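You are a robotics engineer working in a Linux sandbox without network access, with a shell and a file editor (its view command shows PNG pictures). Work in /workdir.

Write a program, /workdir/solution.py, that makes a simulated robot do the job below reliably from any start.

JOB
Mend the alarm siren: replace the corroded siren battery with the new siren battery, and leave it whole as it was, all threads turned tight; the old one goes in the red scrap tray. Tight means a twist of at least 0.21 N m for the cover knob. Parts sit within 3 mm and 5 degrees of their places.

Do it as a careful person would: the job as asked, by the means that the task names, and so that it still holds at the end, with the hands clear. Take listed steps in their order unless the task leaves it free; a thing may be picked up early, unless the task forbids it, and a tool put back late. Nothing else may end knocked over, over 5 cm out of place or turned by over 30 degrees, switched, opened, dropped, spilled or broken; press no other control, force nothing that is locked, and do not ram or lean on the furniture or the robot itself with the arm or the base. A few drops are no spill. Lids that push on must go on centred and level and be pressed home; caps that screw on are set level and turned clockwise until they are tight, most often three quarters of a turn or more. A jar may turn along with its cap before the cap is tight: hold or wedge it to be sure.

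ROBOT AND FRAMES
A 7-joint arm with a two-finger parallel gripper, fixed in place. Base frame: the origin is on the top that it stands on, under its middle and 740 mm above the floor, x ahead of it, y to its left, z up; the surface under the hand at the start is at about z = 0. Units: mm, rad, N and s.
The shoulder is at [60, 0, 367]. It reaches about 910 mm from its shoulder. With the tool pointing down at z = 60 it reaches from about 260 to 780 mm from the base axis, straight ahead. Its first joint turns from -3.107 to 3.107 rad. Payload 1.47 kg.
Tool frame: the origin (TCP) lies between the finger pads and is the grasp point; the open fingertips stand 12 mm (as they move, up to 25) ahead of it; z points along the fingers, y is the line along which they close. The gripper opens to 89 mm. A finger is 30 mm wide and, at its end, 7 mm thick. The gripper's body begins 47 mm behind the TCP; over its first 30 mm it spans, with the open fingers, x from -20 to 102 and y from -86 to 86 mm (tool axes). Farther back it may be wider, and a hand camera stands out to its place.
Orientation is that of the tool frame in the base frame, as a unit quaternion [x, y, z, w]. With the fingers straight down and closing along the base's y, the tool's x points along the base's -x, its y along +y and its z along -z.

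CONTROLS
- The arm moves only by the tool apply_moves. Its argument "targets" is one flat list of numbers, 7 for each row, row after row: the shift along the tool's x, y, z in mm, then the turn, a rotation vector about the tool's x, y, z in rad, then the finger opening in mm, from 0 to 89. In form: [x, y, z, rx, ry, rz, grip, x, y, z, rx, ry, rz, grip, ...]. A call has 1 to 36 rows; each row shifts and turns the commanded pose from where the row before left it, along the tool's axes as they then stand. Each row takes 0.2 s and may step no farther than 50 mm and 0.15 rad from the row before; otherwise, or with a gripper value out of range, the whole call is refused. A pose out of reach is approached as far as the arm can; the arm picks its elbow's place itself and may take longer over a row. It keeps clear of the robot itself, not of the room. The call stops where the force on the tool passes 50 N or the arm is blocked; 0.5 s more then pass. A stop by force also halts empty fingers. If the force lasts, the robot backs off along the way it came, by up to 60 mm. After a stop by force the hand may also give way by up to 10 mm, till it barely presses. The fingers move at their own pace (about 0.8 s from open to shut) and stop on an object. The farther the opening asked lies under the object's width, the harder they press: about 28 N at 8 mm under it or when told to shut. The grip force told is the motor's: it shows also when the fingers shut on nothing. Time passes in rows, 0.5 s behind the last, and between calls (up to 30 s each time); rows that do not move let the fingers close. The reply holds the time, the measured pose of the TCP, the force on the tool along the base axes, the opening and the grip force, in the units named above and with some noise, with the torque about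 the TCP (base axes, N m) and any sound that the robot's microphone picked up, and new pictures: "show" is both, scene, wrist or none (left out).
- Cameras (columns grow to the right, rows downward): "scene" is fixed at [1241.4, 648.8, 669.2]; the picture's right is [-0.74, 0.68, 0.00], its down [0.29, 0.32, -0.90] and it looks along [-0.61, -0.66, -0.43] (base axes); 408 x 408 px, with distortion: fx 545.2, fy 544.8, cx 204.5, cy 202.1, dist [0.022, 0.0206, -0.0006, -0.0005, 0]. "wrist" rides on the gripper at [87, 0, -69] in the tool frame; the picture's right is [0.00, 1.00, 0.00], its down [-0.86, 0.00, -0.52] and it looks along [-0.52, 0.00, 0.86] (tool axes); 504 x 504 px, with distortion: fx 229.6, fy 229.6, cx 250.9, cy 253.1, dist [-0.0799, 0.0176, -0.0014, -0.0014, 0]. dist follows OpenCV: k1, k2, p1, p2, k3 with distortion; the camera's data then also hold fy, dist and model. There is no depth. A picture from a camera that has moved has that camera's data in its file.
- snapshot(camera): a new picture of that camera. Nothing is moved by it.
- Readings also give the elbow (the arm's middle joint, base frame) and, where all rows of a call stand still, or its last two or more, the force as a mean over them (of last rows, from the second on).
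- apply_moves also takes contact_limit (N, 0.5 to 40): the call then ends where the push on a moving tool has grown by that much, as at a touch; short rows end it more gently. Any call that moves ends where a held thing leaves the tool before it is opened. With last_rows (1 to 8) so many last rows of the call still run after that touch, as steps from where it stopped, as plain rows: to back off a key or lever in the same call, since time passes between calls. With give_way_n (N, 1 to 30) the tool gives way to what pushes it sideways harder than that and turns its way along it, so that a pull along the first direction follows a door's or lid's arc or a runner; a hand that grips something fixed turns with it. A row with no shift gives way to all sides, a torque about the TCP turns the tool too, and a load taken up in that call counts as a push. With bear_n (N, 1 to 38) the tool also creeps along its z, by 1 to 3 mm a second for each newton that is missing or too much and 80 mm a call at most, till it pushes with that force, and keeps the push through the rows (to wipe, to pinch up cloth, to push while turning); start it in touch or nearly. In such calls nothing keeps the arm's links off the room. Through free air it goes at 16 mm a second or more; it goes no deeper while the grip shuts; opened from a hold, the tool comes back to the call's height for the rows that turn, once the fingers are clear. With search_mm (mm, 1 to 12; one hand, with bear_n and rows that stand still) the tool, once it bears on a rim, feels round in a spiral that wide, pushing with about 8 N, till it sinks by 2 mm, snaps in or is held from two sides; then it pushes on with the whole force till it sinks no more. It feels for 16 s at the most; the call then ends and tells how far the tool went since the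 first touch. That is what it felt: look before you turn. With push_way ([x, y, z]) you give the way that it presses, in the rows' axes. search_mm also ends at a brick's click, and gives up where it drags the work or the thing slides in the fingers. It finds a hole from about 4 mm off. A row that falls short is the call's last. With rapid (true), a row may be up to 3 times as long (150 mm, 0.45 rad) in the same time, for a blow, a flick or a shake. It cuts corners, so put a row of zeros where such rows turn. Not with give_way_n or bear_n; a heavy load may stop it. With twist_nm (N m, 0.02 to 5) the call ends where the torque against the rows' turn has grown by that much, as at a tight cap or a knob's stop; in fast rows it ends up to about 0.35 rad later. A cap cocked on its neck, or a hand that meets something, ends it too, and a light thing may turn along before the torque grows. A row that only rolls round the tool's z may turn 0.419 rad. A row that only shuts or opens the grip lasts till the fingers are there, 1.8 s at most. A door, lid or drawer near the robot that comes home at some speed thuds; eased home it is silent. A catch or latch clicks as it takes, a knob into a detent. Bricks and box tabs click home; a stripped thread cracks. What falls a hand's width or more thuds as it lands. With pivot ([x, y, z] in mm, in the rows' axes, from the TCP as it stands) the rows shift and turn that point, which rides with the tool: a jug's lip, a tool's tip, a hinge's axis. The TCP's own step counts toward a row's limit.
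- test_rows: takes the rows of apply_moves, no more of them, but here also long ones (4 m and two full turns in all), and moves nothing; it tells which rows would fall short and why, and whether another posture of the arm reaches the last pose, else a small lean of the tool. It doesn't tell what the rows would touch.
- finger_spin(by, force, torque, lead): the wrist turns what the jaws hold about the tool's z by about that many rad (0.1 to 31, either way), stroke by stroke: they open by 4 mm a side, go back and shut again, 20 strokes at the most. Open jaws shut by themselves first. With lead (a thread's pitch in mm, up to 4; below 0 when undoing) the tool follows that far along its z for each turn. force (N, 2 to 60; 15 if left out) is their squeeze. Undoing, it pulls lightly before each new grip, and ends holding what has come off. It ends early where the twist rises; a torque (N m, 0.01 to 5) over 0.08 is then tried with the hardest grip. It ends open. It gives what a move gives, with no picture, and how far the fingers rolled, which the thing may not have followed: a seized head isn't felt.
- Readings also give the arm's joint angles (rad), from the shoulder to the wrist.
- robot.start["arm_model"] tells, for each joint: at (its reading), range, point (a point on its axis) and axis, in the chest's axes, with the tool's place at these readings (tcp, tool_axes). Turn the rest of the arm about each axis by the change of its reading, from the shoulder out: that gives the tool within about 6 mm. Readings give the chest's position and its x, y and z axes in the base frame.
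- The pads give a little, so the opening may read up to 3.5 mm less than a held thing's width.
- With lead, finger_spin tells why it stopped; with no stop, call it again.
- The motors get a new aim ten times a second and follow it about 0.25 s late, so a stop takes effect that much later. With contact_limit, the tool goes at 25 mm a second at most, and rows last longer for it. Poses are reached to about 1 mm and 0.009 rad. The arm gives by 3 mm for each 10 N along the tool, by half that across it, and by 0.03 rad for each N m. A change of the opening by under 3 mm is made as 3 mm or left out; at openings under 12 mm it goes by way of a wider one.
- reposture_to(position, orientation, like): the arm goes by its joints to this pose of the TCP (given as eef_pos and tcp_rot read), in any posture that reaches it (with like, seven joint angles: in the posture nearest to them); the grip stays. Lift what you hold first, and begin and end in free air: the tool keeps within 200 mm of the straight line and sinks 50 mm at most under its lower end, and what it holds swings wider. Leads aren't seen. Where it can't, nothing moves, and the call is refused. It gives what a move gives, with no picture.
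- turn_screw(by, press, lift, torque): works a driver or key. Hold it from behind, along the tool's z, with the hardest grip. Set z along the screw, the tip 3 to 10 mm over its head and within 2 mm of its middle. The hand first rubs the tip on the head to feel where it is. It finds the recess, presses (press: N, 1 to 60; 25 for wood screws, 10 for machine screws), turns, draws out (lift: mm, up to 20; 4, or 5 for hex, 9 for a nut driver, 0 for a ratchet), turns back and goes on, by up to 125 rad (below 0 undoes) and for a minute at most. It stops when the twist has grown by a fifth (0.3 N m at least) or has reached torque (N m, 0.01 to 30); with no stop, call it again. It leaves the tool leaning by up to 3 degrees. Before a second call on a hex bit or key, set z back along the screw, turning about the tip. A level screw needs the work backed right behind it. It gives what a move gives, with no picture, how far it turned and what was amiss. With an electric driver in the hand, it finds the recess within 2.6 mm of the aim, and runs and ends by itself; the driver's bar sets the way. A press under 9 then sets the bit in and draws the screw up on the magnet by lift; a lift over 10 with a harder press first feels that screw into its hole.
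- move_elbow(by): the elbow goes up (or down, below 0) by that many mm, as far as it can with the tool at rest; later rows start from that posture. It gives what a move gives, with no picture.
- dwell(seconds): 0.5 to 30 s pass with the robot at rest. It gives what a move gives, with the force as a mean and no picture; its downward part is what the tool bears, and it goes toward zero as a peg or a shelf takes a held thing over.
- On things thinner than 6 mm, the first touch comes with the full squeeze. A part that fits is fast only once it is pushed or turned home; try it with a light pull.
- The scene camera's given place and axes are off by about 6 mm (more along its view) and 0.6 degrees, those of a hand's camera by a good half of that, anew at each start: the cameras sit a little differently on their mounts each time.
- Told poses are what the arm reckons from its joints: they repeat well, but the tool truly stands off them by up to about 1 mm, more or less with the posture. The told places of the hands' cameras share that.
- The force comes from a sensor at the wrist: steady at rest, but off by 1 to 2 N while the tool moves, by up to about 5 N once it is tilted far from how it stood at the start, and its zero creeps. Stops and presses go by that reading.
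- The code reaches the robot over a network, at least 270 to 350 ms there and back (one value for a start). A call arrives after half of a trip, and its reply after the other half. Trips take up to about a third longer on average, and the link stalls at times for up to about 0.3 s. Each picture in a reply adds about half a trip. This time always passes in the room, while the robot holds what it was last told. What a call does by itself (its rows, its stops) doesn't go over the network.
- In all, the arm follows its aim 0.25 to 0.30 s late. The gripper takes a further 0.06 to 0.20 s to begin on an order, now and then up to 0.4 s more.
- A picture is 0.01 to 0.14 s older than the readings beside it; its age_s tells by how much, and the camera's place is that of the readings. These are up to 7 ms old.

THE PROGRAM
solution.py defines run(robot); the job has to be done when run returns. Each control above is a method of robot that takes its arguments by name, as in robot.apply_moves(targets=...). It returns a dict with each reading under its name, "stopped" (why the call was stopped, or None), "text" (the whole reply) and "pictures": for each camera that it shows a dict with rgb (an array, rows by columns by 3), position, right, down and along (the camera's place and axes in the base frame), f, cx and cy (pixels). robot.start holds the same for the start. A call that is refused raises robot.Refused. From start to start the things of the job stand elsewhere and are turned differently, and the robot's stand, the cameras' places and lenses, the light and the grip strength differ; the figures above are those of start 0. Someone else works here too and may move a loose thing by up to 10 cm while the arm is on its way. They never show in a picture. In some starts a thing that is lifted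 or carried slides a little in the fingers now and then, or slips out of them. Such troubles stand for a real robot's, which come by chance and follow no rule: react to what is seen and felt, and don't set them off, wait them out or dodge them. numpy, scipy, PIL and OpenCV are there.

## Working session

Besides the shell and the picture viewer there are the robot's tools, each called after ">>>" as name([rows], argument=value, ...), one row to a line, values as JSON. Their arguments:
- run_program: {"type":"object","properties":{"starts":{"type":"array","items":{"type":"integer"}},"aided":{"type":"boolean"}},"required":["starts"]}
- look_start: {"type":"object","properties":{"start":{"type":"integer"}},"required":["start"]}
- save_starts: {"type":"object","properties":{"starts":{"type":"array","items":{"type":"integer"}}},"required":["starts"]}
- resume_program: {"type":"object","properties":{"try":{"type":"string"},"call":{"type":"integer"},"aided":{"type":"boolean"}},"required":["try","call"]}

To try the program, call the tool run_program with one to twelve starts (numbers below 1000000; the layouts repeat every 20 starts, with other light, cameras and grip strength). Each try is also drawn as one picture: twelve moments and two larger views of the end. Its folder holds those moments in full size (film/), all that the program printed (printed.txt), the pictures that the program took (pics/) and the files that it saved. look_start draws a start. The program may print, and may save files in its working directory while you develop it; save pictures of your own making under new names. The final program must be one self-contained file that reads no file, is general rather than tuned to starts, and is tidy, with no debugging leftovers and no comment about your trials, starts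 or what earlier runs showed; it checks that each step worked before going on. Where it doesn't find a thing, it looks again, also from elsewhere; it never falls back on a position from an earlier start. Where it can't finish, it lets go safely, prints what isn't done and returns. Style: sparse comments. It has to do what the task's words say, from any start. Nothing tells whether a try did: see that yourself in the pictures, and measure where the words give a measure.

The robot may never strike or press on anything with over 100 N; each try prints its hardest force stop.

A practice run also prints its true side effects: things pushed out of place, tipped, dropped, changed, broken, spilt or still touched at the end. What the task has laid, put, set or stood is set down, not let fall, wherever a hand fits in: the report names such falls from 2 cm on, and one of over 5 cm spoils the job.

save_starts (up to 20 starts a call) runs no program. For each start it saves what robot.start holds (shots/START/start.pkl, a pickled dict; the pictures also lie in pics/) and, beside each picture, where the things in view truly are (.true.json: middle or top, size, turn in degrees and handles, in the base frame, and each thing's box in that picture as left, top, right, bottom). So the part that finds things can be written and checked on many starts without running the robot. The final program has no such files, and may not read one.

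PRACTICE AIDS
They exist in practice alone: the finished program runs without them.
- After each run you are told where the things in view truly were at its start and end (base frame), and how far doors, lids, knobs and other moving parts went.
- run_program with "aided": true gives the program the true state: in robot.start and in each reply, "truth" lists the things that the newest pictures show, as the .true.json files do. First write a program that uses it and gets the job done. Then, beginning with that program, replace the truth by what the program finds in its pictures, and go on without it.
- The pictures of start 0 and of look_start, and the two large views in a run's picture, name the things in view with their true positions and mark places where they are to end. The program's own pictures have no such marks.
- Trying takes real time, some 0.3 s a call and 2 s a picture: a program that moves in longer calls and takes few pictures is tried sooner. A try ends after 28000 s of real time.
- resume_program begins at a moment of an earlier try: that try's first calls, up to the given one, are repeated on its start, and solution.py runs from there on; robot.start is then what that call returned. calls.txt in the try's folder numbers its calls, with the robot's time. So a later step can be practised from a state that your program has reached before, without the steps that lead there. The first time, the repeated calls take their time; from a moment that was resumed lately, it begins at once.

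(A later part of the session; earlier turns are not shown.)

```bash
cd /workdir/dev; cat build.sh; wc -l p*.py d_tail.py; cat p0_head.py p2_geo.py p2b_shapes.py p3_view.py
```

```text
#!/bin/sh
cd /workdir/dev
cat p0_head.py p2_geo.py p2b_shapes.py p3_view.py p4_things.py p5_fit.py p5b_bench.py p6_arm.py p7_hand.py p8_job.py > clean.py
if [ "$1" = dev ]; then cat clean.py d_tail.py > ../solution.py; else cp clean.py ../solution.py; fi
python3 -m py_compile ../solution.py && wc -l clean.py; rm -rf ../__pycache__
   23 p0_head.py
   74 p2_geo.py
   48 p2b_shapes.py
  171 p3_view.py
   36 p4_things.py
   94 p5_fit.py
   47 p5b_bench.py
  127 p6_arm.py
  249 p7_hand.py
  212 p8_job.py
   55 d_tail.py
 1136 total
"""Replaces the siren's battery: knob off, cover off, swap, cover on, knob tight.

Lengths are in mm and angles in rad. A pose is a 4 x 4 matrix. The siren's frame lies on the table
under the middle of the cover, with x toward the knob.
"""
import math
from functools import cached_property

import cv2
import numpy as np
from scipy.optimize import least_squares
from scipy.spatial.transform import Rotation

TRIES = 6
TIGHT = 0.3
OPEN = 89.0
WRIST = (247.0, 76.0)  # the wrist's centre lies this far behind and beside the TCP
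WRIST_REACH = 635.0
BODY_EDGE = (27.0, 0.0, -41.0)
WOOD_RGB = np.array([178.0, 151.0, 108.0])
FINGERS_DOWN = np.diag([1.0, -1.0, -1.0, 1.0])


class Trouble(Exception):
    """A step that could not be done."""


class Hitch(Trouble):
    """An attempt that failed but can be repeated."""


def wrap(angle):
    return (angle + math.pi) % (2 * math.pi) - math.pi


def circle(count):
    return np.arange(count) * 2 * math.pi / count


def pose(at=(0, 0, 0), turn=(0, 0, 0)):
    T = np.eye(4)
    T[:3, :3] = cv2.Rodrigues(np.array(turn, float))[0]
    T[:3, 3] = at
    return T


def flat(x, y, z=0.0, yaw=0.0):
    return pose((x, y, z), (0, 0, yaw))


def hang(at, yaw, lean=(0, 0, 0)):
    """Tool pose with the fingers down and x along yaw, then leant by a level rotation vector."""
    return pose(at, lean) @ flat(0, 0, 0, yaw) @ FINGERS_DOWN


def yaw_and_lean(T):
    axis = np.cross([0, 0, -1.0], T[:3, 2])
    sine = np.linalg.norm(axis)
    lean = axis / max(sine, 1e-9) * math.atan2(sine, -T[2, 2])
    x = pose(turn=-lean)[:3, :3] @ T[:3, 0]
    return math.atan2(x[1], x[0]), lean


def yaw_of(T):
    return math.atan2(T[1, 0], T[0, 0])


def tilt_of(T):
    return math.acos(np.clip(T[2, 2], -1, 1))


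def rotvec(T):
    return Rotation.from_matrix(T[:3, :3]).as_rotvec()


def carry(T, points):
    return np.asarray(points, float) @ T[:3, :3].T + T[:3, 3]


def inv(T):
    return np.linalg.inv(T)


def at_height(T, z):
    T = T.copy()
    T[2, 3] = z
    return T


def raised(T, by):
    return at_height(T, T[2, 3] + by)


def apart(A, B):
    return float(np.linalg.norm(A[:2, 3] - B[:2, 3]))


def drum(radius, z0, z1, x=0.0, y=0.0):
    return np.array([(x + radius * math.cos(a), y + radius * math.sin(a), z) for a in circle(24) for z in {z0, z1}])


def slab(half_x, half_y, z0, z1, corner=0.0):
    """A box with rounded upright edges."""
    angles = np.linspace(0, math.pi / 2, 5 if corner else 1)
    return np.array([(sx * (half_x - corner + corner * math.cos(a)), sy * (half_y - corner + corner * math.sin(a)), z)
                     for a in angles for sx in (1, -1) for sy in (1, -1) for z in {z0, z1}])


def pillow(half_x, half_y, z0, z1, corner):
    """A box with rounded upright and top edges."""
    layers = [slab(half_x, half_y, z0, z0, corner)]
    for a in np.linspace(0, math.pi / 2, 4):
        less, z = corner * (1 - math.cos(a)), z1 - corner * (1 - math.sin(a))
        layers.append(slab(half_x - less, half_y - less, z, z, corner - less + 0.01))
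    return np.vstack(layers)


def grid(xs, ys, z):
    return np.array([(x, y, z) for x in xs for y in ys], float)


def tip_reach(width):
    return float(np.interp(width, (0, 15, 32, 46, 60, 75, 89), (25.5, 25.5, 24.8, 23.4, 21.3, 17.6, 12.4)))


def hand_points(width):
    """The underside of the fingers, the body and the camera, in the tool's frame."""
    half, tip, across = width / 2, tip_reach(width), (-15, 0, 15)
    return np.vstack([grid(across, (-half - 8, -half, half, half + 8), tip),
                      grid(across, (-half - 16, half + 16), tip - 22),
                      grid(across, (-half - 30, half + 30), tip - 38),
                      grid((-20, 0, 20), np.linspace(-86, 86, 13), -44),
                      grid(np.linspace(-40, 110, 11), (-30, -15, 0, 15, 30), -47)])


class Part:
    """A convex piece of one colour. The lowest band of its outline may be too vague to fit."""

    def __init__(self, colour, corners, vague=0.0):
        self.colour, self.corners, self.vague = colour, corners, vague

    def moved(self, x, z):
        return Part(self.colour, self.corners + (x, 0, z), self.vague)


def shades(rgb):
    """Redness over green, greenness over blue (both as logarithms) and brightness."""
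    log = np.log(np.maximum(rgb, 0) + 4)
    return log[..., 0] - log[..., 1], log[..., 1] - log[..., 2], rgb.max(-1)


COLOURS = {
    "wood": lambda a, b, v: (a > 0.085) & (a < 0.29) & (b > 0.19) & (b < 0.62) & (v > 70),
    "white": lambda a, b, v: (a > -0.08) & (a < 0.11) & (b > -0.05) & (b < 0.21) & (v > 95),
    "orange": lambda a, b, v: (a > 0.36) & (b > 0.42) & (b > 0.55 * a) & (v > 45),
    "red": lambda a, b, v: (a > 0.5) & (b < 0.45 * a) & (v > 35),
    "green": lambda a, b, v: (a < -0.1) & (b > 0.1) & (v > 25),
    "olive": lambda a, b, v: (a > -0.08) & (a < 0.1) & (b > 0.13) & (b < 0.7) & (v > 45),
    "black": lambda a, b, v: v < 62,
    "steel": lambda a, b, v: (abs(a) < 0.11) & (b < 0.13) & (v > 80),
}


def is_colour(name, rgb):
    return COLOURS[name](*shades(rgb))


class Camera:
    """Brightness and colour balance of a camera, and how it really sits on its mount."""

    def __init__(self, picture, tool=None):
        axes = np.column_stack([picture["right"], picture["down"], picture["along"]])
        told = pose(picture["position"], Rotation.from_matrix(axes).as_rotvec())
        self.mount = told if tool is None else inv(tool) @ told
        self.gain = np.ones(3, np.float32)
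        self.balance([picture["rgb"]])

    def balance(self, images):
        pixels = np.vstack([cv2.blur(rgb, (5, 5))[::4, ::4].reshape(-1, 3) for rgb in images]).astype(np.float32)
        a, b, v = shades(pixels)
        wood = pixels[(a > 0.04) & (a < 0.34) & (b > 0.2) & (b < 0.52) & (v > 70)]
        if len(wood) > 200:
            self.gain = (WOOD_RGB / np.median(wood, 0)).astype(np.float32)


class View:
    def __init__(self, picture, camera, tool=None, width=None):
        self.camera, self.tool, self.width = camera, tool, width
        self.raw = picture["rgb"]
        self.focal = np.array([picture["f"], picture.get("fy", picture["f"])])
        self.centre = np.array([picture["cx"], picture["cy"]])
        self.dist = np.array(picture.get("dist", np.zeros(5)), float)
        self.masks = {}
        self.clear = self.unblocked()

    @cached_property
    def rgb(self):
        return cv2.GaussianBlur(self.raw.astype(np.float32), (0, 0), 0.6) * self.camera.gain

    @property
    def eye(self):
        return self.camera.mount if self.tool is None else self.tool @ self.camera.mount

    def plane(self, points):
        local = carry(inv(self.eye), points)
        return local[..., :2] / np.maximum(local[..., 2:], 1e-3)

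    def project(self, points):
        xy = self.plane(points)
        xy = xy / np.maximum(1, np.linalg.norm(xy, axis=-1, keepdims=True) / 3)
        x, y = xy[..., 0], xy[..., 1]
        k1, k2, p1, p2, k3 = self.dist
        r = x * x + y * y
        radial = 1 + r * (k1 + r * (k2 + r * k3))
        bent = np.stack([x * radial + 2 * p1 * x * y + p2 * (r + 2 * x * x),
                         y * radial + p1 * (r + 2 * y * y) + 2 * p2 * x * y], -1)
        return bent * self.focal + self.centre

    def ground(self, pixel, z):
        """Where a pixel's ray meets the level z, or None."""
        matrix = np.array([[self.focal[0], 0, self.centre[0]], [0, self.focal[1], self.centre[1]], [0, 0, 1]])
        xy = cv2.undistortPoints(np.array([[pixel]], float), matrix, self.dist)[0, 0]
        ray, origin = self.eye[:3, :3] @ [*xy, 1], self.eye[:3, 3]
        return origin + ray * (z - origin[2]) / ray[2] if ray[2] < -0.12 and origin[2] > z else None

    def paint(self, image, points, value):
        hull = cv2.convexHull(self.project(points).astype(np.float32))
        cv2.fillConvexPoly(image, np.round(hull * 16).astype(np.int32), value, shift=4)

    def unblocked(self):
        """The pixels that the hand itself does not hide."""
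        clear = np.zeros(self.raw.shape[:2], np.uint8)
        clear[2:-2, 2:-2] = 1
        if self.tool is not None:
            half, tip = self.width / 2, tip_reach(self.width)
            for side in (1, -1):
                pad = [(x, side * y, z) for x in (-16, 16) for y, z in
                       ((half - 1, tip + 1), (half + 9, tip + 1), (half + 16, tip - 22), (half + 20, tip - 62), (half - 1, tip - 62))]
                link = [(x, side * y, z) for x in (-18, 18) for y, z in
                        ((half + 2, tip - 38), (half + 26, tip - 34), (half + 52, -44), (90, -75), (8, -75))]
                self.paint(clear, carry(self.tool, pad), 0)
                self.paint(clear, carry(self.tool, link), 0)
            clear[int(self.project(carry(self.tool, BODY_EDGE))[1]):] = 0
        return clear

    def mask(self, colour):
        if colour not in self.masks:
            self.masks[colour] = is_colour(colour, self.rgb).astype(np.uint8) & self.clear
        return self.masks[colour]

    def at(self, image, pixels):
        size = np.array(image.shape[1::-1])
        index = np.clip(np.round(pixels), 0, size - 1).astype(int)
        return image[index[..., 1], index[..., 0]]

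    def blobs(self, colour):
        """Middle and area of each patch of a colour."""
        mask = cv2.morphologyEx(self.mask(colour), cv2.MORPH_CLOSE, np.ones((3, 3), np.uint8))
        _, _, stats, middles = cv2.connectedComponentsWithStats(mask)
        return [(m, s[cv2.CC_STAT_AREA]) for m, s in zip(middles[1:], stats[1:]) if s[cv2.CC_STAT_AREA] >= 8]

    def area(self, points):
        return cv2.contourArea(cv2.convexHull(self.project(points).astype(np.float32)))

    def outline(self, T, corners, spacing):
        """Points on a convex part's outline (in its own frame), their pixels and outward normals."""
        ring = cv2.convexHull(self.plane(carry(T, corners)).astype(np.float32), returnPoints=False)[:, 0]
        loop = corners[np.append(ring, ring[0])]
        pixels = self.project(carry(T, loop))
        run = np.append(0, np.cumsum(np.linalg.norm(np.diff(pixels, axis=0), axis=1)))
        marks = np.linspace(0, run[-1], int(np.clip(run[-1] / spacing, 12, 160)), endpoint=False)
        points, ahead, behind = (np.column_stack([np.interp((marks + shift) % run[-1], run, c) for c in loop.T])
                                 for shift in (0, 0.7, -0.7))
        here = self.project(carry(T, points))
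        along = self.project(carry(T, ahead)) - self.project(carry(T, behind))
        normals = along[:, ::-1] * [1, -1] / np.maximum(np.linalg.norm(along, axis=1, keepdims=True), 1e-9)
        return points, here, normals * np.sign(np.sum(normals * (here - here.mean(0))))

    def fill(self, T, part):
        """The share of a part's expected patch that has its colour, less that share just outside it."""
        _, pixels, normals = self.outline(T, part.corners, 6.0)
        middle, mask = pixels.mean(0), self.mask(part.colour)
        inside = np.vstack([middle + f * (pixels - middle) for f in (0.35, 0.65, 0.85)])
        outside = middle + 1.12 * (pixels - middle) + 1.5 * normals
        inner, outer = (self.at(mask, p).sum() / max(self.at(self.clear, p).sum(), len(p) / 3) for p in (inside, outside))
        return inner - outer

    def edges(self, T, part, span):
        """Looks across the expected outline for where the part's colour ends."""
        points, pixels, normals = self.outline(T, part.corners, 3.0)
        steps = np.arange(-span - 3, span + 3.01, 0.5)
        line = (pixels[:, None] + normals[:, None] * steps[:, None]).astype(np.float32)
        rgb = cv2.remap(self.rgb, line[..., 0], line[..., 1], cv2.INTER_LINEAR)
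        clear = self.at(self.clear, line) > 0
        sharp = carry(T, points)[:, 2] >= carry(T, part.corners)[:, 2].min() + part.vague - 0.01
        count = len(steps) - 12

        def shifted(array, by):
            return array[:, 6 + by:6 + by + count]

        inner = is_colour(part.colour, (shifted(rgb, -3) + shifted(rgb, -4) + shifted(rgb, -5)) / 3)
        outer = is_colour(part.colour, (shifted(rgb, 3) + shifted(rgb, 4) + shifted(rgb, 5)) / 3)
        seen = shifted(clear, -4) & shifted(clear, 3) & sharp[:, None]
        slope = np.linalg.norm(shifted(rgb, 1) - shifted(rgb, -1), axis=-1)
        peak = np.zeros_like(seen)
        peak[:, 1:-1] = (slope[:, 1:-1] >= slope[:, :-2]) & (slope[:, 1:-1] > slope[:, 2:])
        offsets = steps[6:-6]
        worth = (inner & ~outer & seen & peak) * np.sqrt(slope) / (1 + (offsets / (span + 1)) ** 2)
        rows = np.flatnonzero(worth.max(1) > 1.5)
        best = worth[rows].argmax(1)
        left, top, right = (slope[rows, best + k] for k in (-1, 0, 1))
        found = offsets[best] + 0.25 * (left - right) / np.minimum(left - 2 * top + right, -1e-6)
        visible = int(seen[:, count // 2].sum())
        return points[rows], pixels[rows] + normals[rows] * found[:, None], normals[rows], visible
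```

```bash
cd /workdir/dev; cat p4_things.py p5_fit.py p5b_bench.py
```

```text
class Thing:
    """A model, searched for by its first part. Its frame lies in the middle of its underside.

    The mark tells its ends apart. The fingers close along y, with the TCP at grip.
    """

    def __init__(self, name, parts, mark=None, in_hand=None, turns=36, grip=(0, 0, 0), width=0.0, opening=OPEN):
        self.name, self.parts, self.mark, self.in_hand, self.turns = name, parts, mark, in_hand or parts, turns
        self.grip, self.width, self.opening = np.array(grip, float), width, opening
        self.round = turns == 1
        self.corners = np.vstack([part.corners for part in parts])
        self.middle = (parts[0].corners.min(0) + parts[0].corners.max(0)) / 2
        self.radius = np.linalg.norm(self.corners[:, :2], axis=1).max()
        self.underside = grid(*(np.linspace(-h, h, int(h / 7) + 2) for h in self.corners.max(0)[:2]), 0)


PACK = slab(29.2, 15.15, 0, 44)
ARROW = Part("red", np.array([(12.4, -6.8, 44), (12.4, 6.8, 44), (27.2, 0, 44)]))
OLD = Thing("corroded battery", [Part("olive", PACK, 17)], ARROW, grip=(0, 0, 43), width=30, opening=50)
NEW = Thing("new battery", [Part("green", PACK, 17), ARROW], ARROW, [Part("green", PACK), ARROW],
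            grip=(0, 0, 43), width=30, opening=50)
KNOB = Thing("cover knob", [Part("red", drum(15.5, 0, 17), 12), Part("black", drum(3, 18.1, 18.1))],
             turns=1, grip=(0, 0, 26.5), width=32, opening=52)
COVER = Thing("siren cover", [Part("orange", pillow(21.4, 21.4, 60, 86, 4.5), 18).moved(-10, 0),
                              Part("white", pillow(94.4, 59.4, 0, 60, 2.2), 52)],
              grip=(0, 0, 86), width=44, opening=75)
TRAY = Thing("scrap tray", [Part("red", slab(60, 74.8, 0, 29.3, 9.5), 20)])

TRAY_FLOOR = 4.0
COVER_SEAT, HOLDER = flat(0, 0, 16), flat(-55, 0, 16, math.pi / 2)
KNOB_SEAT, KNOB_START = flat(62, 0, 76), flat(62, 0, 82)
SCREWS = [Part("steel", drum(4.24, 14, 14, x, y)) for x in (-113.9, 113.9) for y in (-73.9, 73.9)]
SIREN = Thing("siren", [part.moved(0, 16) for part in COVER.parts] + [part.moved(62, 76) for part in KNOB.parts] + SCREWS)
BASE_SHAPES = [slab(124, 84, 0, 14), slab(95, 60, 14, 45), drum(8, 14, 88, 62)]


LIKELY, SURE = 0.45, 0.6
SLIDING = np.array([30, 30, 0, 0, 0, 0.0])
RESTING = np.array([30, 30, 0, 0, 0, 1.0])
LOOSE = np.array([30, 30, 30, 0.2, 0.2, 1.0])
IN_HAND = np.array([0.4, 0.5, 4, 0, 0, 0.005])


def refine(views, T, parts, slack, spans=(6, 3, 2), about=None, camera=None):
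    """Fits a pose to the edges in the views. Slack is how far each of its six values may stray.

    With a camera, the place of that camera on its mount is fitted as well.
    """
    about = pose(carry(T, parts[0].corners).mean(0)) if about is None else about
    slack = np.append(slack, np.array([4, 4, 4, 0.01, 0.01, 0.01]) * (camera is not None))
    free, local, mount = np.flatnonzero(slack), inv(about) @ T, camera and camera.mount

    def placed(u):
        change = np.zeros(12)
        change[free] = u * slack[free]
        if camera is not None:
            camera.mount = mount @ pose(change[6:9], change[9:])
        return about @ pose(change[:3], change[3:6]) @ local

    def misses(u, found):
        now = placed(u)
        return np.concatenate([u] + [np.sum((view.project(carry(now, points)) - pixels) * normals, 1)
                                     for view, points, pixels, normals in found])

    u = np.zeros(len(free))
    for span in spans:
        now = placed(u)
        found = [(view, *map(np.vstack, zip(*(view.edges(now, part, span)[:3] for part in parts)))) for view in views]
        u = least_squares(misses, u, args=(found,), loss="soft_l1", f_scale=0.4, max_nfev=10).x
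    return placed(u)


def match(views, T, parts):
    """The share of a model's outline, as far as it is in sight, that lies on edges of its colours."""
    hits = visible = 0
    for view in views:
        for part in parts:
            points, pixels, _, count = view.edges(T, part, 2)
            hits += np.sum(np.linalg.norm(view.project(carry(T, points)) - pixels, axis=1) < 1.5)
            visible += count
    return hits / max(visible, 12)


def filled(views, T, parts):
    return float(np.mean([view.fill(T, part) for view in views for part in parts]))


def facing(views, thing, T):
    """The same place, with the thing's ends the way that its mark shows."""
    if thing.mark is None:
        return T
    return max((T, T @ flat(0, 0, 0, math.pi)), key=lambda U: filled(views, U, [thing.mark]))


def spots(views, thing, levels, allowed):
    """Where the thing's key colour shows in about the right size; those that the views agree on come first."""
    key = thing.parts[0]
    blobs = [view.blobs(key.colour) for view in views]

    def vote(view, patches, at):
        size = max(view.area(key.corners - thing.middle + at), 1.0)
        return max((math.exp(-np.sum((view.project(at) - pixel) ** 2) / (0.2 * size) - math.log(area / size) ** 2)
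                    for pixel, area in patches), default=0.0)

    found = []
    for view, patches in zip(views, blobs):
        for pixel, area in patches:
            for level in levels:
                at = view.ground(pixel, level + thing.middle[2])
                if at is not None and allowed(at) and vote(view, [(pixel, area)], at) > 0.15:
                    found.append((sum(vote(v, p, at) for v, p in zip(views, blobs)), at))
    kept = []
    for _, at in sorted(found, key=lambda entry: -entry[0]):
        if all(np.linalg.norm(at - other) > 25 for other in kept):
            kept.append(at)
    return kept[:5]


def locate(views, thing, levels=(0,), slack=RESTING, allowed=lambda at: np.linalg.norm(at) < 1000):
    """The thing's likeliest pose and how well that matches, with no idea of its place beforehand."""
    best = None, 0.0
    for at in spots(views, thing, levels, allowed):
        guesses = [flat(*at, yaw) @ pose(-thing.middle) for yaw in circle(thing.turns)]
        guesses.sort(key=lambda T: -filled(views, T, thing.parts[:3]))
        for guess in guesses[:3]:
            T = refine(views, guess, thing.parts, slack, (8, 5, 3, 2))
            best = max(best, (T, match(views, T, thing.parts)), key=lambda entry: entry[1])
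    return (None, 0.0) if best[0] is None else (facing(views, thing, best[0]), best[1])


class Bench:
    """A map of the table: where it is bare, and how high things stand on it."""

    CELL, REACH = 4.0, 1000.0

    def __init__(self, views, shapes):
        axis = np.arange(-self.REACH, self.REACH, self.CELL)
        self.points = np.dstack([*np.meshgrid(axis, axis), np.zeros((len(axis), len(axis)))])
        votes = np.zeros(self.points.shape[:2])
        for view in views:
            clear = view.clear.copy()
            for shape in shapes:
                view.paint(clear, shape, 0)
            wood = cv2.morphologyEx(view.mask("wood"), cv2.MORPH_OPEN, np.ones((5, 5), np.uint8))
            votes += view.at(clear * (2.5 * wood - 1.5), view.project(self.points))
        bare = ((votes > 0) | (self.painted(shapes, 14) > 0)).astype(np.uint8)
        for change in (cv2.MORPH_OPEN, cv2.MORPH_CLOSE):
            bare = cv2.morphologyEx(bare, change, np.ones((7, 7), np.uint8))
        _, labels = cv2.connectedComponents(bare)
        # Whatever is neither table nor a known thing is taken to rise steeply from its edge.
        self.others = np.minimum(1.7 * self.distance(labels != self.at(labels, shapes[0].mean(0))), 280)

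    def cells(self, points):
        return np.clip(np.round((points[..., :2] + self.REACH) / self.CELL), 0, len(self.points) - 1).astype(np.int32)

    def at(self, image, points):
        cells = self.cells(points)
        return image[cells[..., 1], cells[..., 0]]

    def distance(self, region):
        return self.CELL * cv2.distanceTransform(region.astype(np.uint8), cv2.DIST_L2, 5)

    def painted(self, shapes, margin):
        heights = np.zeros(self.points.shape[:2], np.float32)
        for shape in sorted(shapes, key=lambda s: s[:, 2].max()):
            cv2.fillConvexPoly(heights, cv2.convexHull(self.cells(shape)), float(shape[:, 2].max()))
        size = 2 * round(margin / self.CELL) + 1
        return cv2.dilate(heights, cv2.getStructuringElement(cv2.MORPH_ELLIPSE, (size, size)))

    def heights(self, shapes, margin=0):
        return np.maximum(self.painted(shapes, margin), self.others)

    def depth(self, heights, points):
        """How far the points reach into what stands on the table; below zero, how far above it they stay."""
        return float(np.max(self.at(heights, points) - points[:, 2]))
```

```bash
cd /workdir/dev; cat p6_arm.py p7_hand.py
```

```text
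class Arm:
    """Turns poses into rows and keeps track of the commanded pose, which rows count from."""

    def __init__(self, robot):
        self.robot = robot
        start = robot.start
        self.shoulder = np.add(start["chest position"], start["arm_model"]["point"][1])
        self.read(start)
        self.aim = self.tool.copy()
        self.grip = OPEN

    def read(self, reply):
        self.reply = reply
        self.tool = pose(reply["eef_pos"], Rotation.from_quat(reply["tcp_rot"]).as_rotvec())
        self.force = np.array(reply.get("mean force", reply["force"]))
        self.width = reply["gripper_width"]
        self.stopped = reply["stopped"] or ""

    def bearing(self, at):
        return math.atan2(at[1] - self.shoulder[1], at[0] - self.shoulder[0])

    def radius(self, at):
        return np.linalg.norm(at[..., :2] - self.shoulder[:2], axis=-1)

    def wrist_turn(self, at, yaw):
        """The wrist's turn from the middle of its range, which ends short of half a turn."""
        return wrap(yaw - self.bearing(at))

    def nearest_easy(self, at):
        """The nearest point that is neither close to the base nor at full stretch."""
        radius = self.radius(at)
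        return self.shoulder + (at - self.shoulder) * np.clip(radius, 280, 660) / radius

    def lean_for(self, at):
        """The least outward lean that brings a point within reach."""
        for lean in np.arange(0, 0.9, 0.02):
            s, c = math.sin(lean), math.cos(lean)
            out = self.radius(at) - WRIST[0] * s - WRIST[1] * c
            up = at[2] + WRIST[0] * c - WRIST[1] * s - self.shoulder[2]
            if math.hypot(out, up) < WRIST_REACH:
                break
        b = self.bearing(at)
        return lean * np.array([math.sin(b), -math.cos(b), 0])

    def leant(self, T):
        """A pose, leant about its TCP as far as the arm's reach asks."""
        return pose(T[:3, 3], self.lean_for(T[:3, 3])) @ pose(turn=rotvec(T))

    def over(self, at, z, yaw):
        return self.leant(hang((at[0], at[1], z), yaw))

    def path(self, goal, step):
        a, b = self.aim[:3, 3], goal[:3, 3]
        (yaw_a, lean_a), (yaw_b, lean_b) = yaw_and_lean(self.aim), yaw_and_lean(goal)
        turn = wrap(yaw_b - yaw_a)
        joint = self.reply["joint angles"][6]
        ends = wrap(self.wrist_turn(a, yaw_a) + joint) - joint + turn - wrap(self.bearing(b) - self.bearing(a))
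        if abs(ends) > math.pi and abs(turn) > 0.1:
            turn -= math.copysign(2 * math.pi, ends)
        count = max(1, math.ceil(np.linalg.norm(b - a) / step),
                    math.ceil((abs(turn) + np.linalg.norm(lean_b - lean_a)) / 0.14))
        return [hang(a + f * (b - a), yaw_a + f * turn, lean_a + f * (lean_b - lean_a))
                for f in np.arange(1, count + 1) / count]

    def send(self, poses, **options):
        rows = []
        for T in poses:
            change = inv(self.aim) @ T
            rows += [*change[:3, 3], *rotvec(change), self.grip]
            self.aim = T
        self.read(self.robot.apply_moves(targets=[float(v) for v in rows], **options))

    def move(self, goal, grip=None, step=45.0, **options):
        """Goes straight to a pose. False if something stopped the tool on the way."""
        if grip is not None:
            self.grip = grip
        origin = self.aim[:3, 3]
        poses = self.path(goal, step)
        for first in range(0, len(poses), 36):
            self.send(poses[first:first + 36], **options)
            if self.stopped:
                break
        if self.stopped:
            way = goal[:3, 3] - origin
            way = way / max(np.linalg.norm(way), 1e-6)
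            self.aim = pose(origin + way * ((self.tool[:3, 3] - origin) @ way), rotvec(goal))
        miss = inv(self.aim) @ self.tool
        far = np.linalg.norm(miss[:3, 3]) > 2 or np.linalg.norm(rotvec(miss)) > 0.02
        if far or "now the measured" in self.stopped:
            self.aim = self.tool.copy()
        elif not self.stopped:
            self.aim = self.aim @ pose(0.35 * miss[:3, 3], 0.35 * rotvec(miss))
        return not self.stopped

    def reach(self, goal, within=0.5, **options):
        """Moves, then corrects what the joints' play left over."""
        clear = self.move(goal, **options)
        for _ in range(3):
            miss = self.tool[:3, 3] - goal[:3, 3]
            if not clear or self.stopped or np.linalg.norm(miss[:2]) < within:
                break
            self.send([pose(-0.9 * miss) @ self.aim])
            self.aim = pose(self.tool[:3, 3], rotvec(self.aim))
        return not self.stopped

    def to_height(self, z, **options):
        return self.move(at_height(self.aim, z), **options)

    def fingers(self, opening):
        self.grip = opening
        self.send([self.aim])

    def picture(self):
        self.send([self.aim], show="wrist")
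        return self.reply["pictures"]["wrist"]

    def feel_in(self):
        """Bears down and feels round for the opening."""
        self.send([self.aim] * 4, bear_n=6, search_mm=3)
        self.aim = self.tool.copy()

    def spin(self, **options):
        self.read(self.robot.finger_spin(**options))
        self.aim = self.tool.copy()
        self.grip = 0.0 if self.reply["finger_force"] > 5 else self.width


class Worker:
    """Finds, takes, carries and sets down things, and keeps track of where they are."""

    def __init__(self, robot):
        self.arm = Arm(robot)
        self.camera = Camera(robot.start["pictures"]["wrist"], self.arm.tool)
        self.siren = self.bench = None
        self.place = {}
        self.held = self.hold = None
        self.headroom = 20.0

    def shapes(self, without=None):
        return [carry(self.siren, shape) for shape in BASE_SHAPES] + [
            carry(T, part.corners) for thing, T in self.place.items()
            if thing not in (without, self.held) for part in thing.parts]

    def view(self):
        picture = self.arm.picture()
        return View(picture, self.camera, self.arm.tool, self.arm.width)

    def view_past_load(self):
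        view = self.view()
        for part in self.held.parts if self.held else []:
            for x in (-4, 4):
                view.paint(view.clear, carry(self.arm.tool @ pose((x, 0, 2)) @ self.hold, part.corners * 1.08), 0)
        return view

    def go(self, goal, **options):
        clear = self.arm.move(goal, step=25 if self.held else 45, **options)
        self.check_grip()
        if not clear:
            self.headroom += 10
            raise Hitch("the hand met something on its way")

    def travel(self, goal, grip=None):
        """Goes up, across and down to a pose, clear of all that stands on the table."""
        arm = self.arm
        if self.bench is None:
            return self.go(goal)
        points = hand_points(max(arm.width, grip or 0))
        if self.held:
            points = np.vstack([points, carry(self.hold, self.held.underside)])
        heights = self.bench.heights(self.shapes(), 16)
        level = self.headroom + max(T[2, 3] + self.bench.depth(heights, carry(T, points))
                                    for T in [arm.aim] + arm.path(goal, 10))
        if level > arm.aim[2, 3] + 3:
            self.go(at_height(arm.aim, level), contact_limit=12)
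        self.go(at_height(goal, max(level, goal[2, 3])), grip=grip)
        if level > goal[2, 3] + 1:
            self.go(goal, contact_limit=6)

    def look_around(self, centres, height):
        """Four views, with the wrist a quarter turn farther for each."""
        turns = np.radians([135, 45, -45, -135])
        if self.arm.reply["joint angles"][6] > 0:
            turns = turns[::-1]
        views = []
        for k, turn in enumerate(turns):
            at = centres[k % len(centres)]
            self.travel(self.arm.over(at, height, self.arm.bearing(at) + turn), None if self.held else OPEN)
            views.append(self.view_past_load())
        return views

    def on_bench(self, at):
        return self.bench.at(self.bench.others, at) < 15

    def follow(self, thing, views):
        """Renews a thing's place from views that show it about where it was."""
        T = refine(views, self.place[thing], thing.parts, SLIDING if thing.round else RESTING, (8, 5, 3, 2))
        if match(views, T, thing.parts) < (SURE if len(views) == 1 else LIKELY) or filled(views, T, thing.parts[:1]) < 0.3:
            return False
        self.place[thing] = T
        return True

    def search(self, thing):
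        """Looks around where a thing was, then all over the bench."""
        stations = [(self.place.pop(thing)[:3, 3], 200)] if thing in self.place else []
        stations += [(carry(self.siren, (x, y, 0)), 290) for x, y in ((0, 0), (-200, -150), (0, -220))]
        for centre, height in stations:
            views = self.look_around([self.arm.nearest_easy(centre)], height)
            T, score = locate(views, thing, range(0, 90, 8), LOOSE, self.on_bench)
            if score > LIKELY:
                if tilt_of(T) < 0.12:
                    T = flat(*T[:2, 3], T[2, 3] if T[2, 3] > 2.5 else 0, yaw_of(T))
                self.place[thing] = T
                return
        raise Trouble(f"the {thing.name} is nowhere to be seen")

    def see(self, thing, view):
        """Brings a thing's place up to date, and tells whether it was still about there."""
        if self.follow(thing, [view]):
            self.place[thing] = facing([view], thing, self.place[thing])
            return True
        T, score = locate([view], thing, allowed=self.on_bench)
        if score > 0.8:
            self.place[thing] = T
        else:
            self.search(thing)
        return False

    def awkward(self, tool, thing, heights):
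        """What speaks against a pose of the hand: things in its way, and the wrist's limit."""
        turn = abs(self.arm.wrist_turn(tool[:3, 3], yaw_and_lean(tool)[0]))
        depth = self.bench.depth(heights, carry(tool, hand_points(thing.opening)))
        return max(depth + 5, 0) + 2 * turn + 150 * max(turn - 2.7, 0)

    def choose_grip(self, thing, goals):
        """The tool's pose in the thing's frame that suits both where the thing is and where it goes."""
        heights = self.bench.heights(self.shapes(without=thing), 8)

        def cost(grip):
            return sum(min(self.awkward(self.arm.leant(T @ grip), thing, heights) for T in places)
                       for places in ([self.place[thing]], goals))

        return min((flat(*thing.grip, yaw) @ FINGERS_DOWN for yaw in circle(12 if thing.round else 2)), key=cost)

    def straddle(self, thing, goals):
        """Brings the open fingers around a thing, and follows it if it is moved meanwhile."""
        arm = self.arm
        for _ in range(TRIES):
            grip = self.choose_grip(thing, goals)

            def tool(back=0):
                return arm.leant(self.place[thing] @ grip) @ pose((0, 0, -back))

            self.travel(arm.leant(at_height(self.place[thing] @ grip, 165)), thing.opening)
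            facing_before = self.place[thing][:3, 0]
            if not self.see(thing, self.view()) or self.place[thing][:3, 0] @ facing_before < 0:
                continue
            self.go(tool(42), contact_limit=6)
            if not self.see(thing, self.view()):
                continue
            arm.reach(tool(30), within=0.7)
            touched = not arm.move(tool(), step=6, contact_limit=5)
            expected = self.place[thing]
            short = (inv(arm.tool) @ tool())[2, 3]
            if not (touched and short > 3) and self.follow(thing, [self.view()]) and apart(expected, self.place[thing]) < 3:
                return
            self.go(arm.aim @ pose((0, 0, -50)))
            self.see(thing, self.view())
        raise Hitch(f"the fingers did not get around the {thing.name}")

    def take(self, thing, goals):
        self.straddle(thing, goals)
        self.arm.fingers(0)
        if abs(self.arm.width - thing.width) > 4:
            self.release(thing)
            self.search(thing)
            raise Hitch(f"the fingers missed the {thing.name}")
        self.grasped(thing, self.place[thing])

    def grasped(self, thing, T):
        """Notes how a thing sits in the hand, now that the fingers have squared it up."""
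        hold = inv(self.arm.tool) @ T
        across = hold[:3, 1] * np.sign(hold[1, 1])
        squaring = Rotation.align_vectors([(0, 1, 0)], [across])[0].as_rotvec()
        hold = pose(turn=squaring) @ hold
        hold[1, 3] = 0
        self.held, self.hold = thing, hold

    def check_grip(self):
        thing = self.held
        if thing and (self.arm.width < thing.width - 8 or "left the tool" in self.arm.stopped):
            self.held = None
            self.place[thing] = at_height(self.arm.tool @ self.hold, 0)
            self.arm.to_height(max(self.arm.tool[2, 3], 200))
            self.search(thing)
            raise Hitch(f"the {thing.name} slipped out of the fingers")

    def check_hold(self):
        """Measures how far the held thing has slid or swung in the fingers."""
        views, parts = [self.view()], self.held.in_hand
        self.check_grip()
        tool = self.arm.tool

        def best(guesses, slack):
            fits = [refine(views, tool @ guess, parts, slack, about=tool) for guess in guesses]
            return max(((inv(tool) @ T, match(views, T, parts)) for T in fits), key=lambda fit: round(fit[1], 1))

        hold, score = best([pose((0, 0, slide)) @ self.hold for slide in (0, 4, 9)], IN_HAND)
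        swung, swung_score = best([pose(turn=(0, a, 0)) @ hold for a in (0, -0.1, 0.1)], IN_HAND + (2, 0, 0, 0, 0.1, 0))
        if swung_score > score + 0.15:
            hold, score = swung, swung_score
        if score > LIKELY:
            self.hold = pose((0, -hold[1, 3], 0)) @ hold

    def placing(self, goal):
        """The tool's pose that sets the held thing on a goal, leaning only where the reach asks it."""
        tool = self.arm.leant(goal @ inv(self.hold))
        T = tool @ self.hold
        return pose((*(goal[:2, 3] - T[:2, 3]), goal[2, 3] - carry(T, self.held.corners)[:, 2].min())) @ tool

    def gap(self, goal):
        return carry(self.arm.tool @ self.hold, self.held.corners)[:, 2].min() - goal[2, 3]

    def hover(self, goals):
        """Carries the held thing to just above the handiest of the goals."""
        heights = self.bench.heights(self.shapes(), 8)
        goal = min(goals, key=lambda T: self.awkward(self.placing(T), self.held, heights))
        self.travel(raised(self.placing(goal), 50))
        self.check_hold()
        return goal

    def lower(self, goal, fitted):
        """Lowers the held thing till it stands on its goal; a fitted one is felt into its seat."""
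        arm = self.arm
        self.go(raised(self.placing(goal), 24), contact_limit=6)
        arm.reach(raised(self.placing(goal), 22))
        self.check_hold()
        tool = self.placing(goal)
        if apart(tool, arm.tool) > 0.8:
            arm.reach(raised(tool, 20))
        touched = not arm.to_height(tool[2, 3] - 8, step=2, contact_limit=4)
        self.check_grip()
        if touched and self.gap(goal) > 2.5:
            self.check_hold()
            if fitted and self.gap(goal) > 2.5:
                arm.feel_in()
                self.check_grip()
        if not touched or self.gap(goal) > (3 if fitted else 7) or apart(arm.tool @ self.hold, goal) > 4:
            self.go(raised(arm.aim, 30))
            raise Hitch(f"the {self.held.name} did not come down on its place")

    def release(self, thing):
        self.held = None
        self.arm.fingers(thing.opening)
        self.go(self.arm.aim @ pose((0, 0, -45)))

    def set_down(self, goal, fitted=False):
        thing = self.held
        self.lower(goal, fitted)
        self.place[thing] = goal
        self.release(thing)
        self.see(thing, self.view())

    def free_spot(self, thing, elbow_room, shapes):
        """A bare place on the table near the siren, within easy reach."""
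        bench = self.bench
        room = bench.distance(bench.heights(shapes) == 0) - thing.radius
        radius = self.arm.radius(bench.points)
        worth = (4 * np.minimum(room, elbow_room) - np.linalg.norm(bench.points - self.siren[:3, 3], axis=-1)
                 + np.minimum(bench.distance(bench.others == 0), 170)
                 - 4 * np.maximum(340 - radius, 0) - 4 * np.maximum(radius - 620, 0))
        worth[(room < 8) | (radius < 280) | (radius > 700)] = -np.inf
        if not np.isfinite(worth.max()):
            raise Trouble(f"there is no room to put the {thing.name} down")
        return flat(*bench.points.reshape(-1, 3)[worth.argmax()], yaw_of(self.siren))
```

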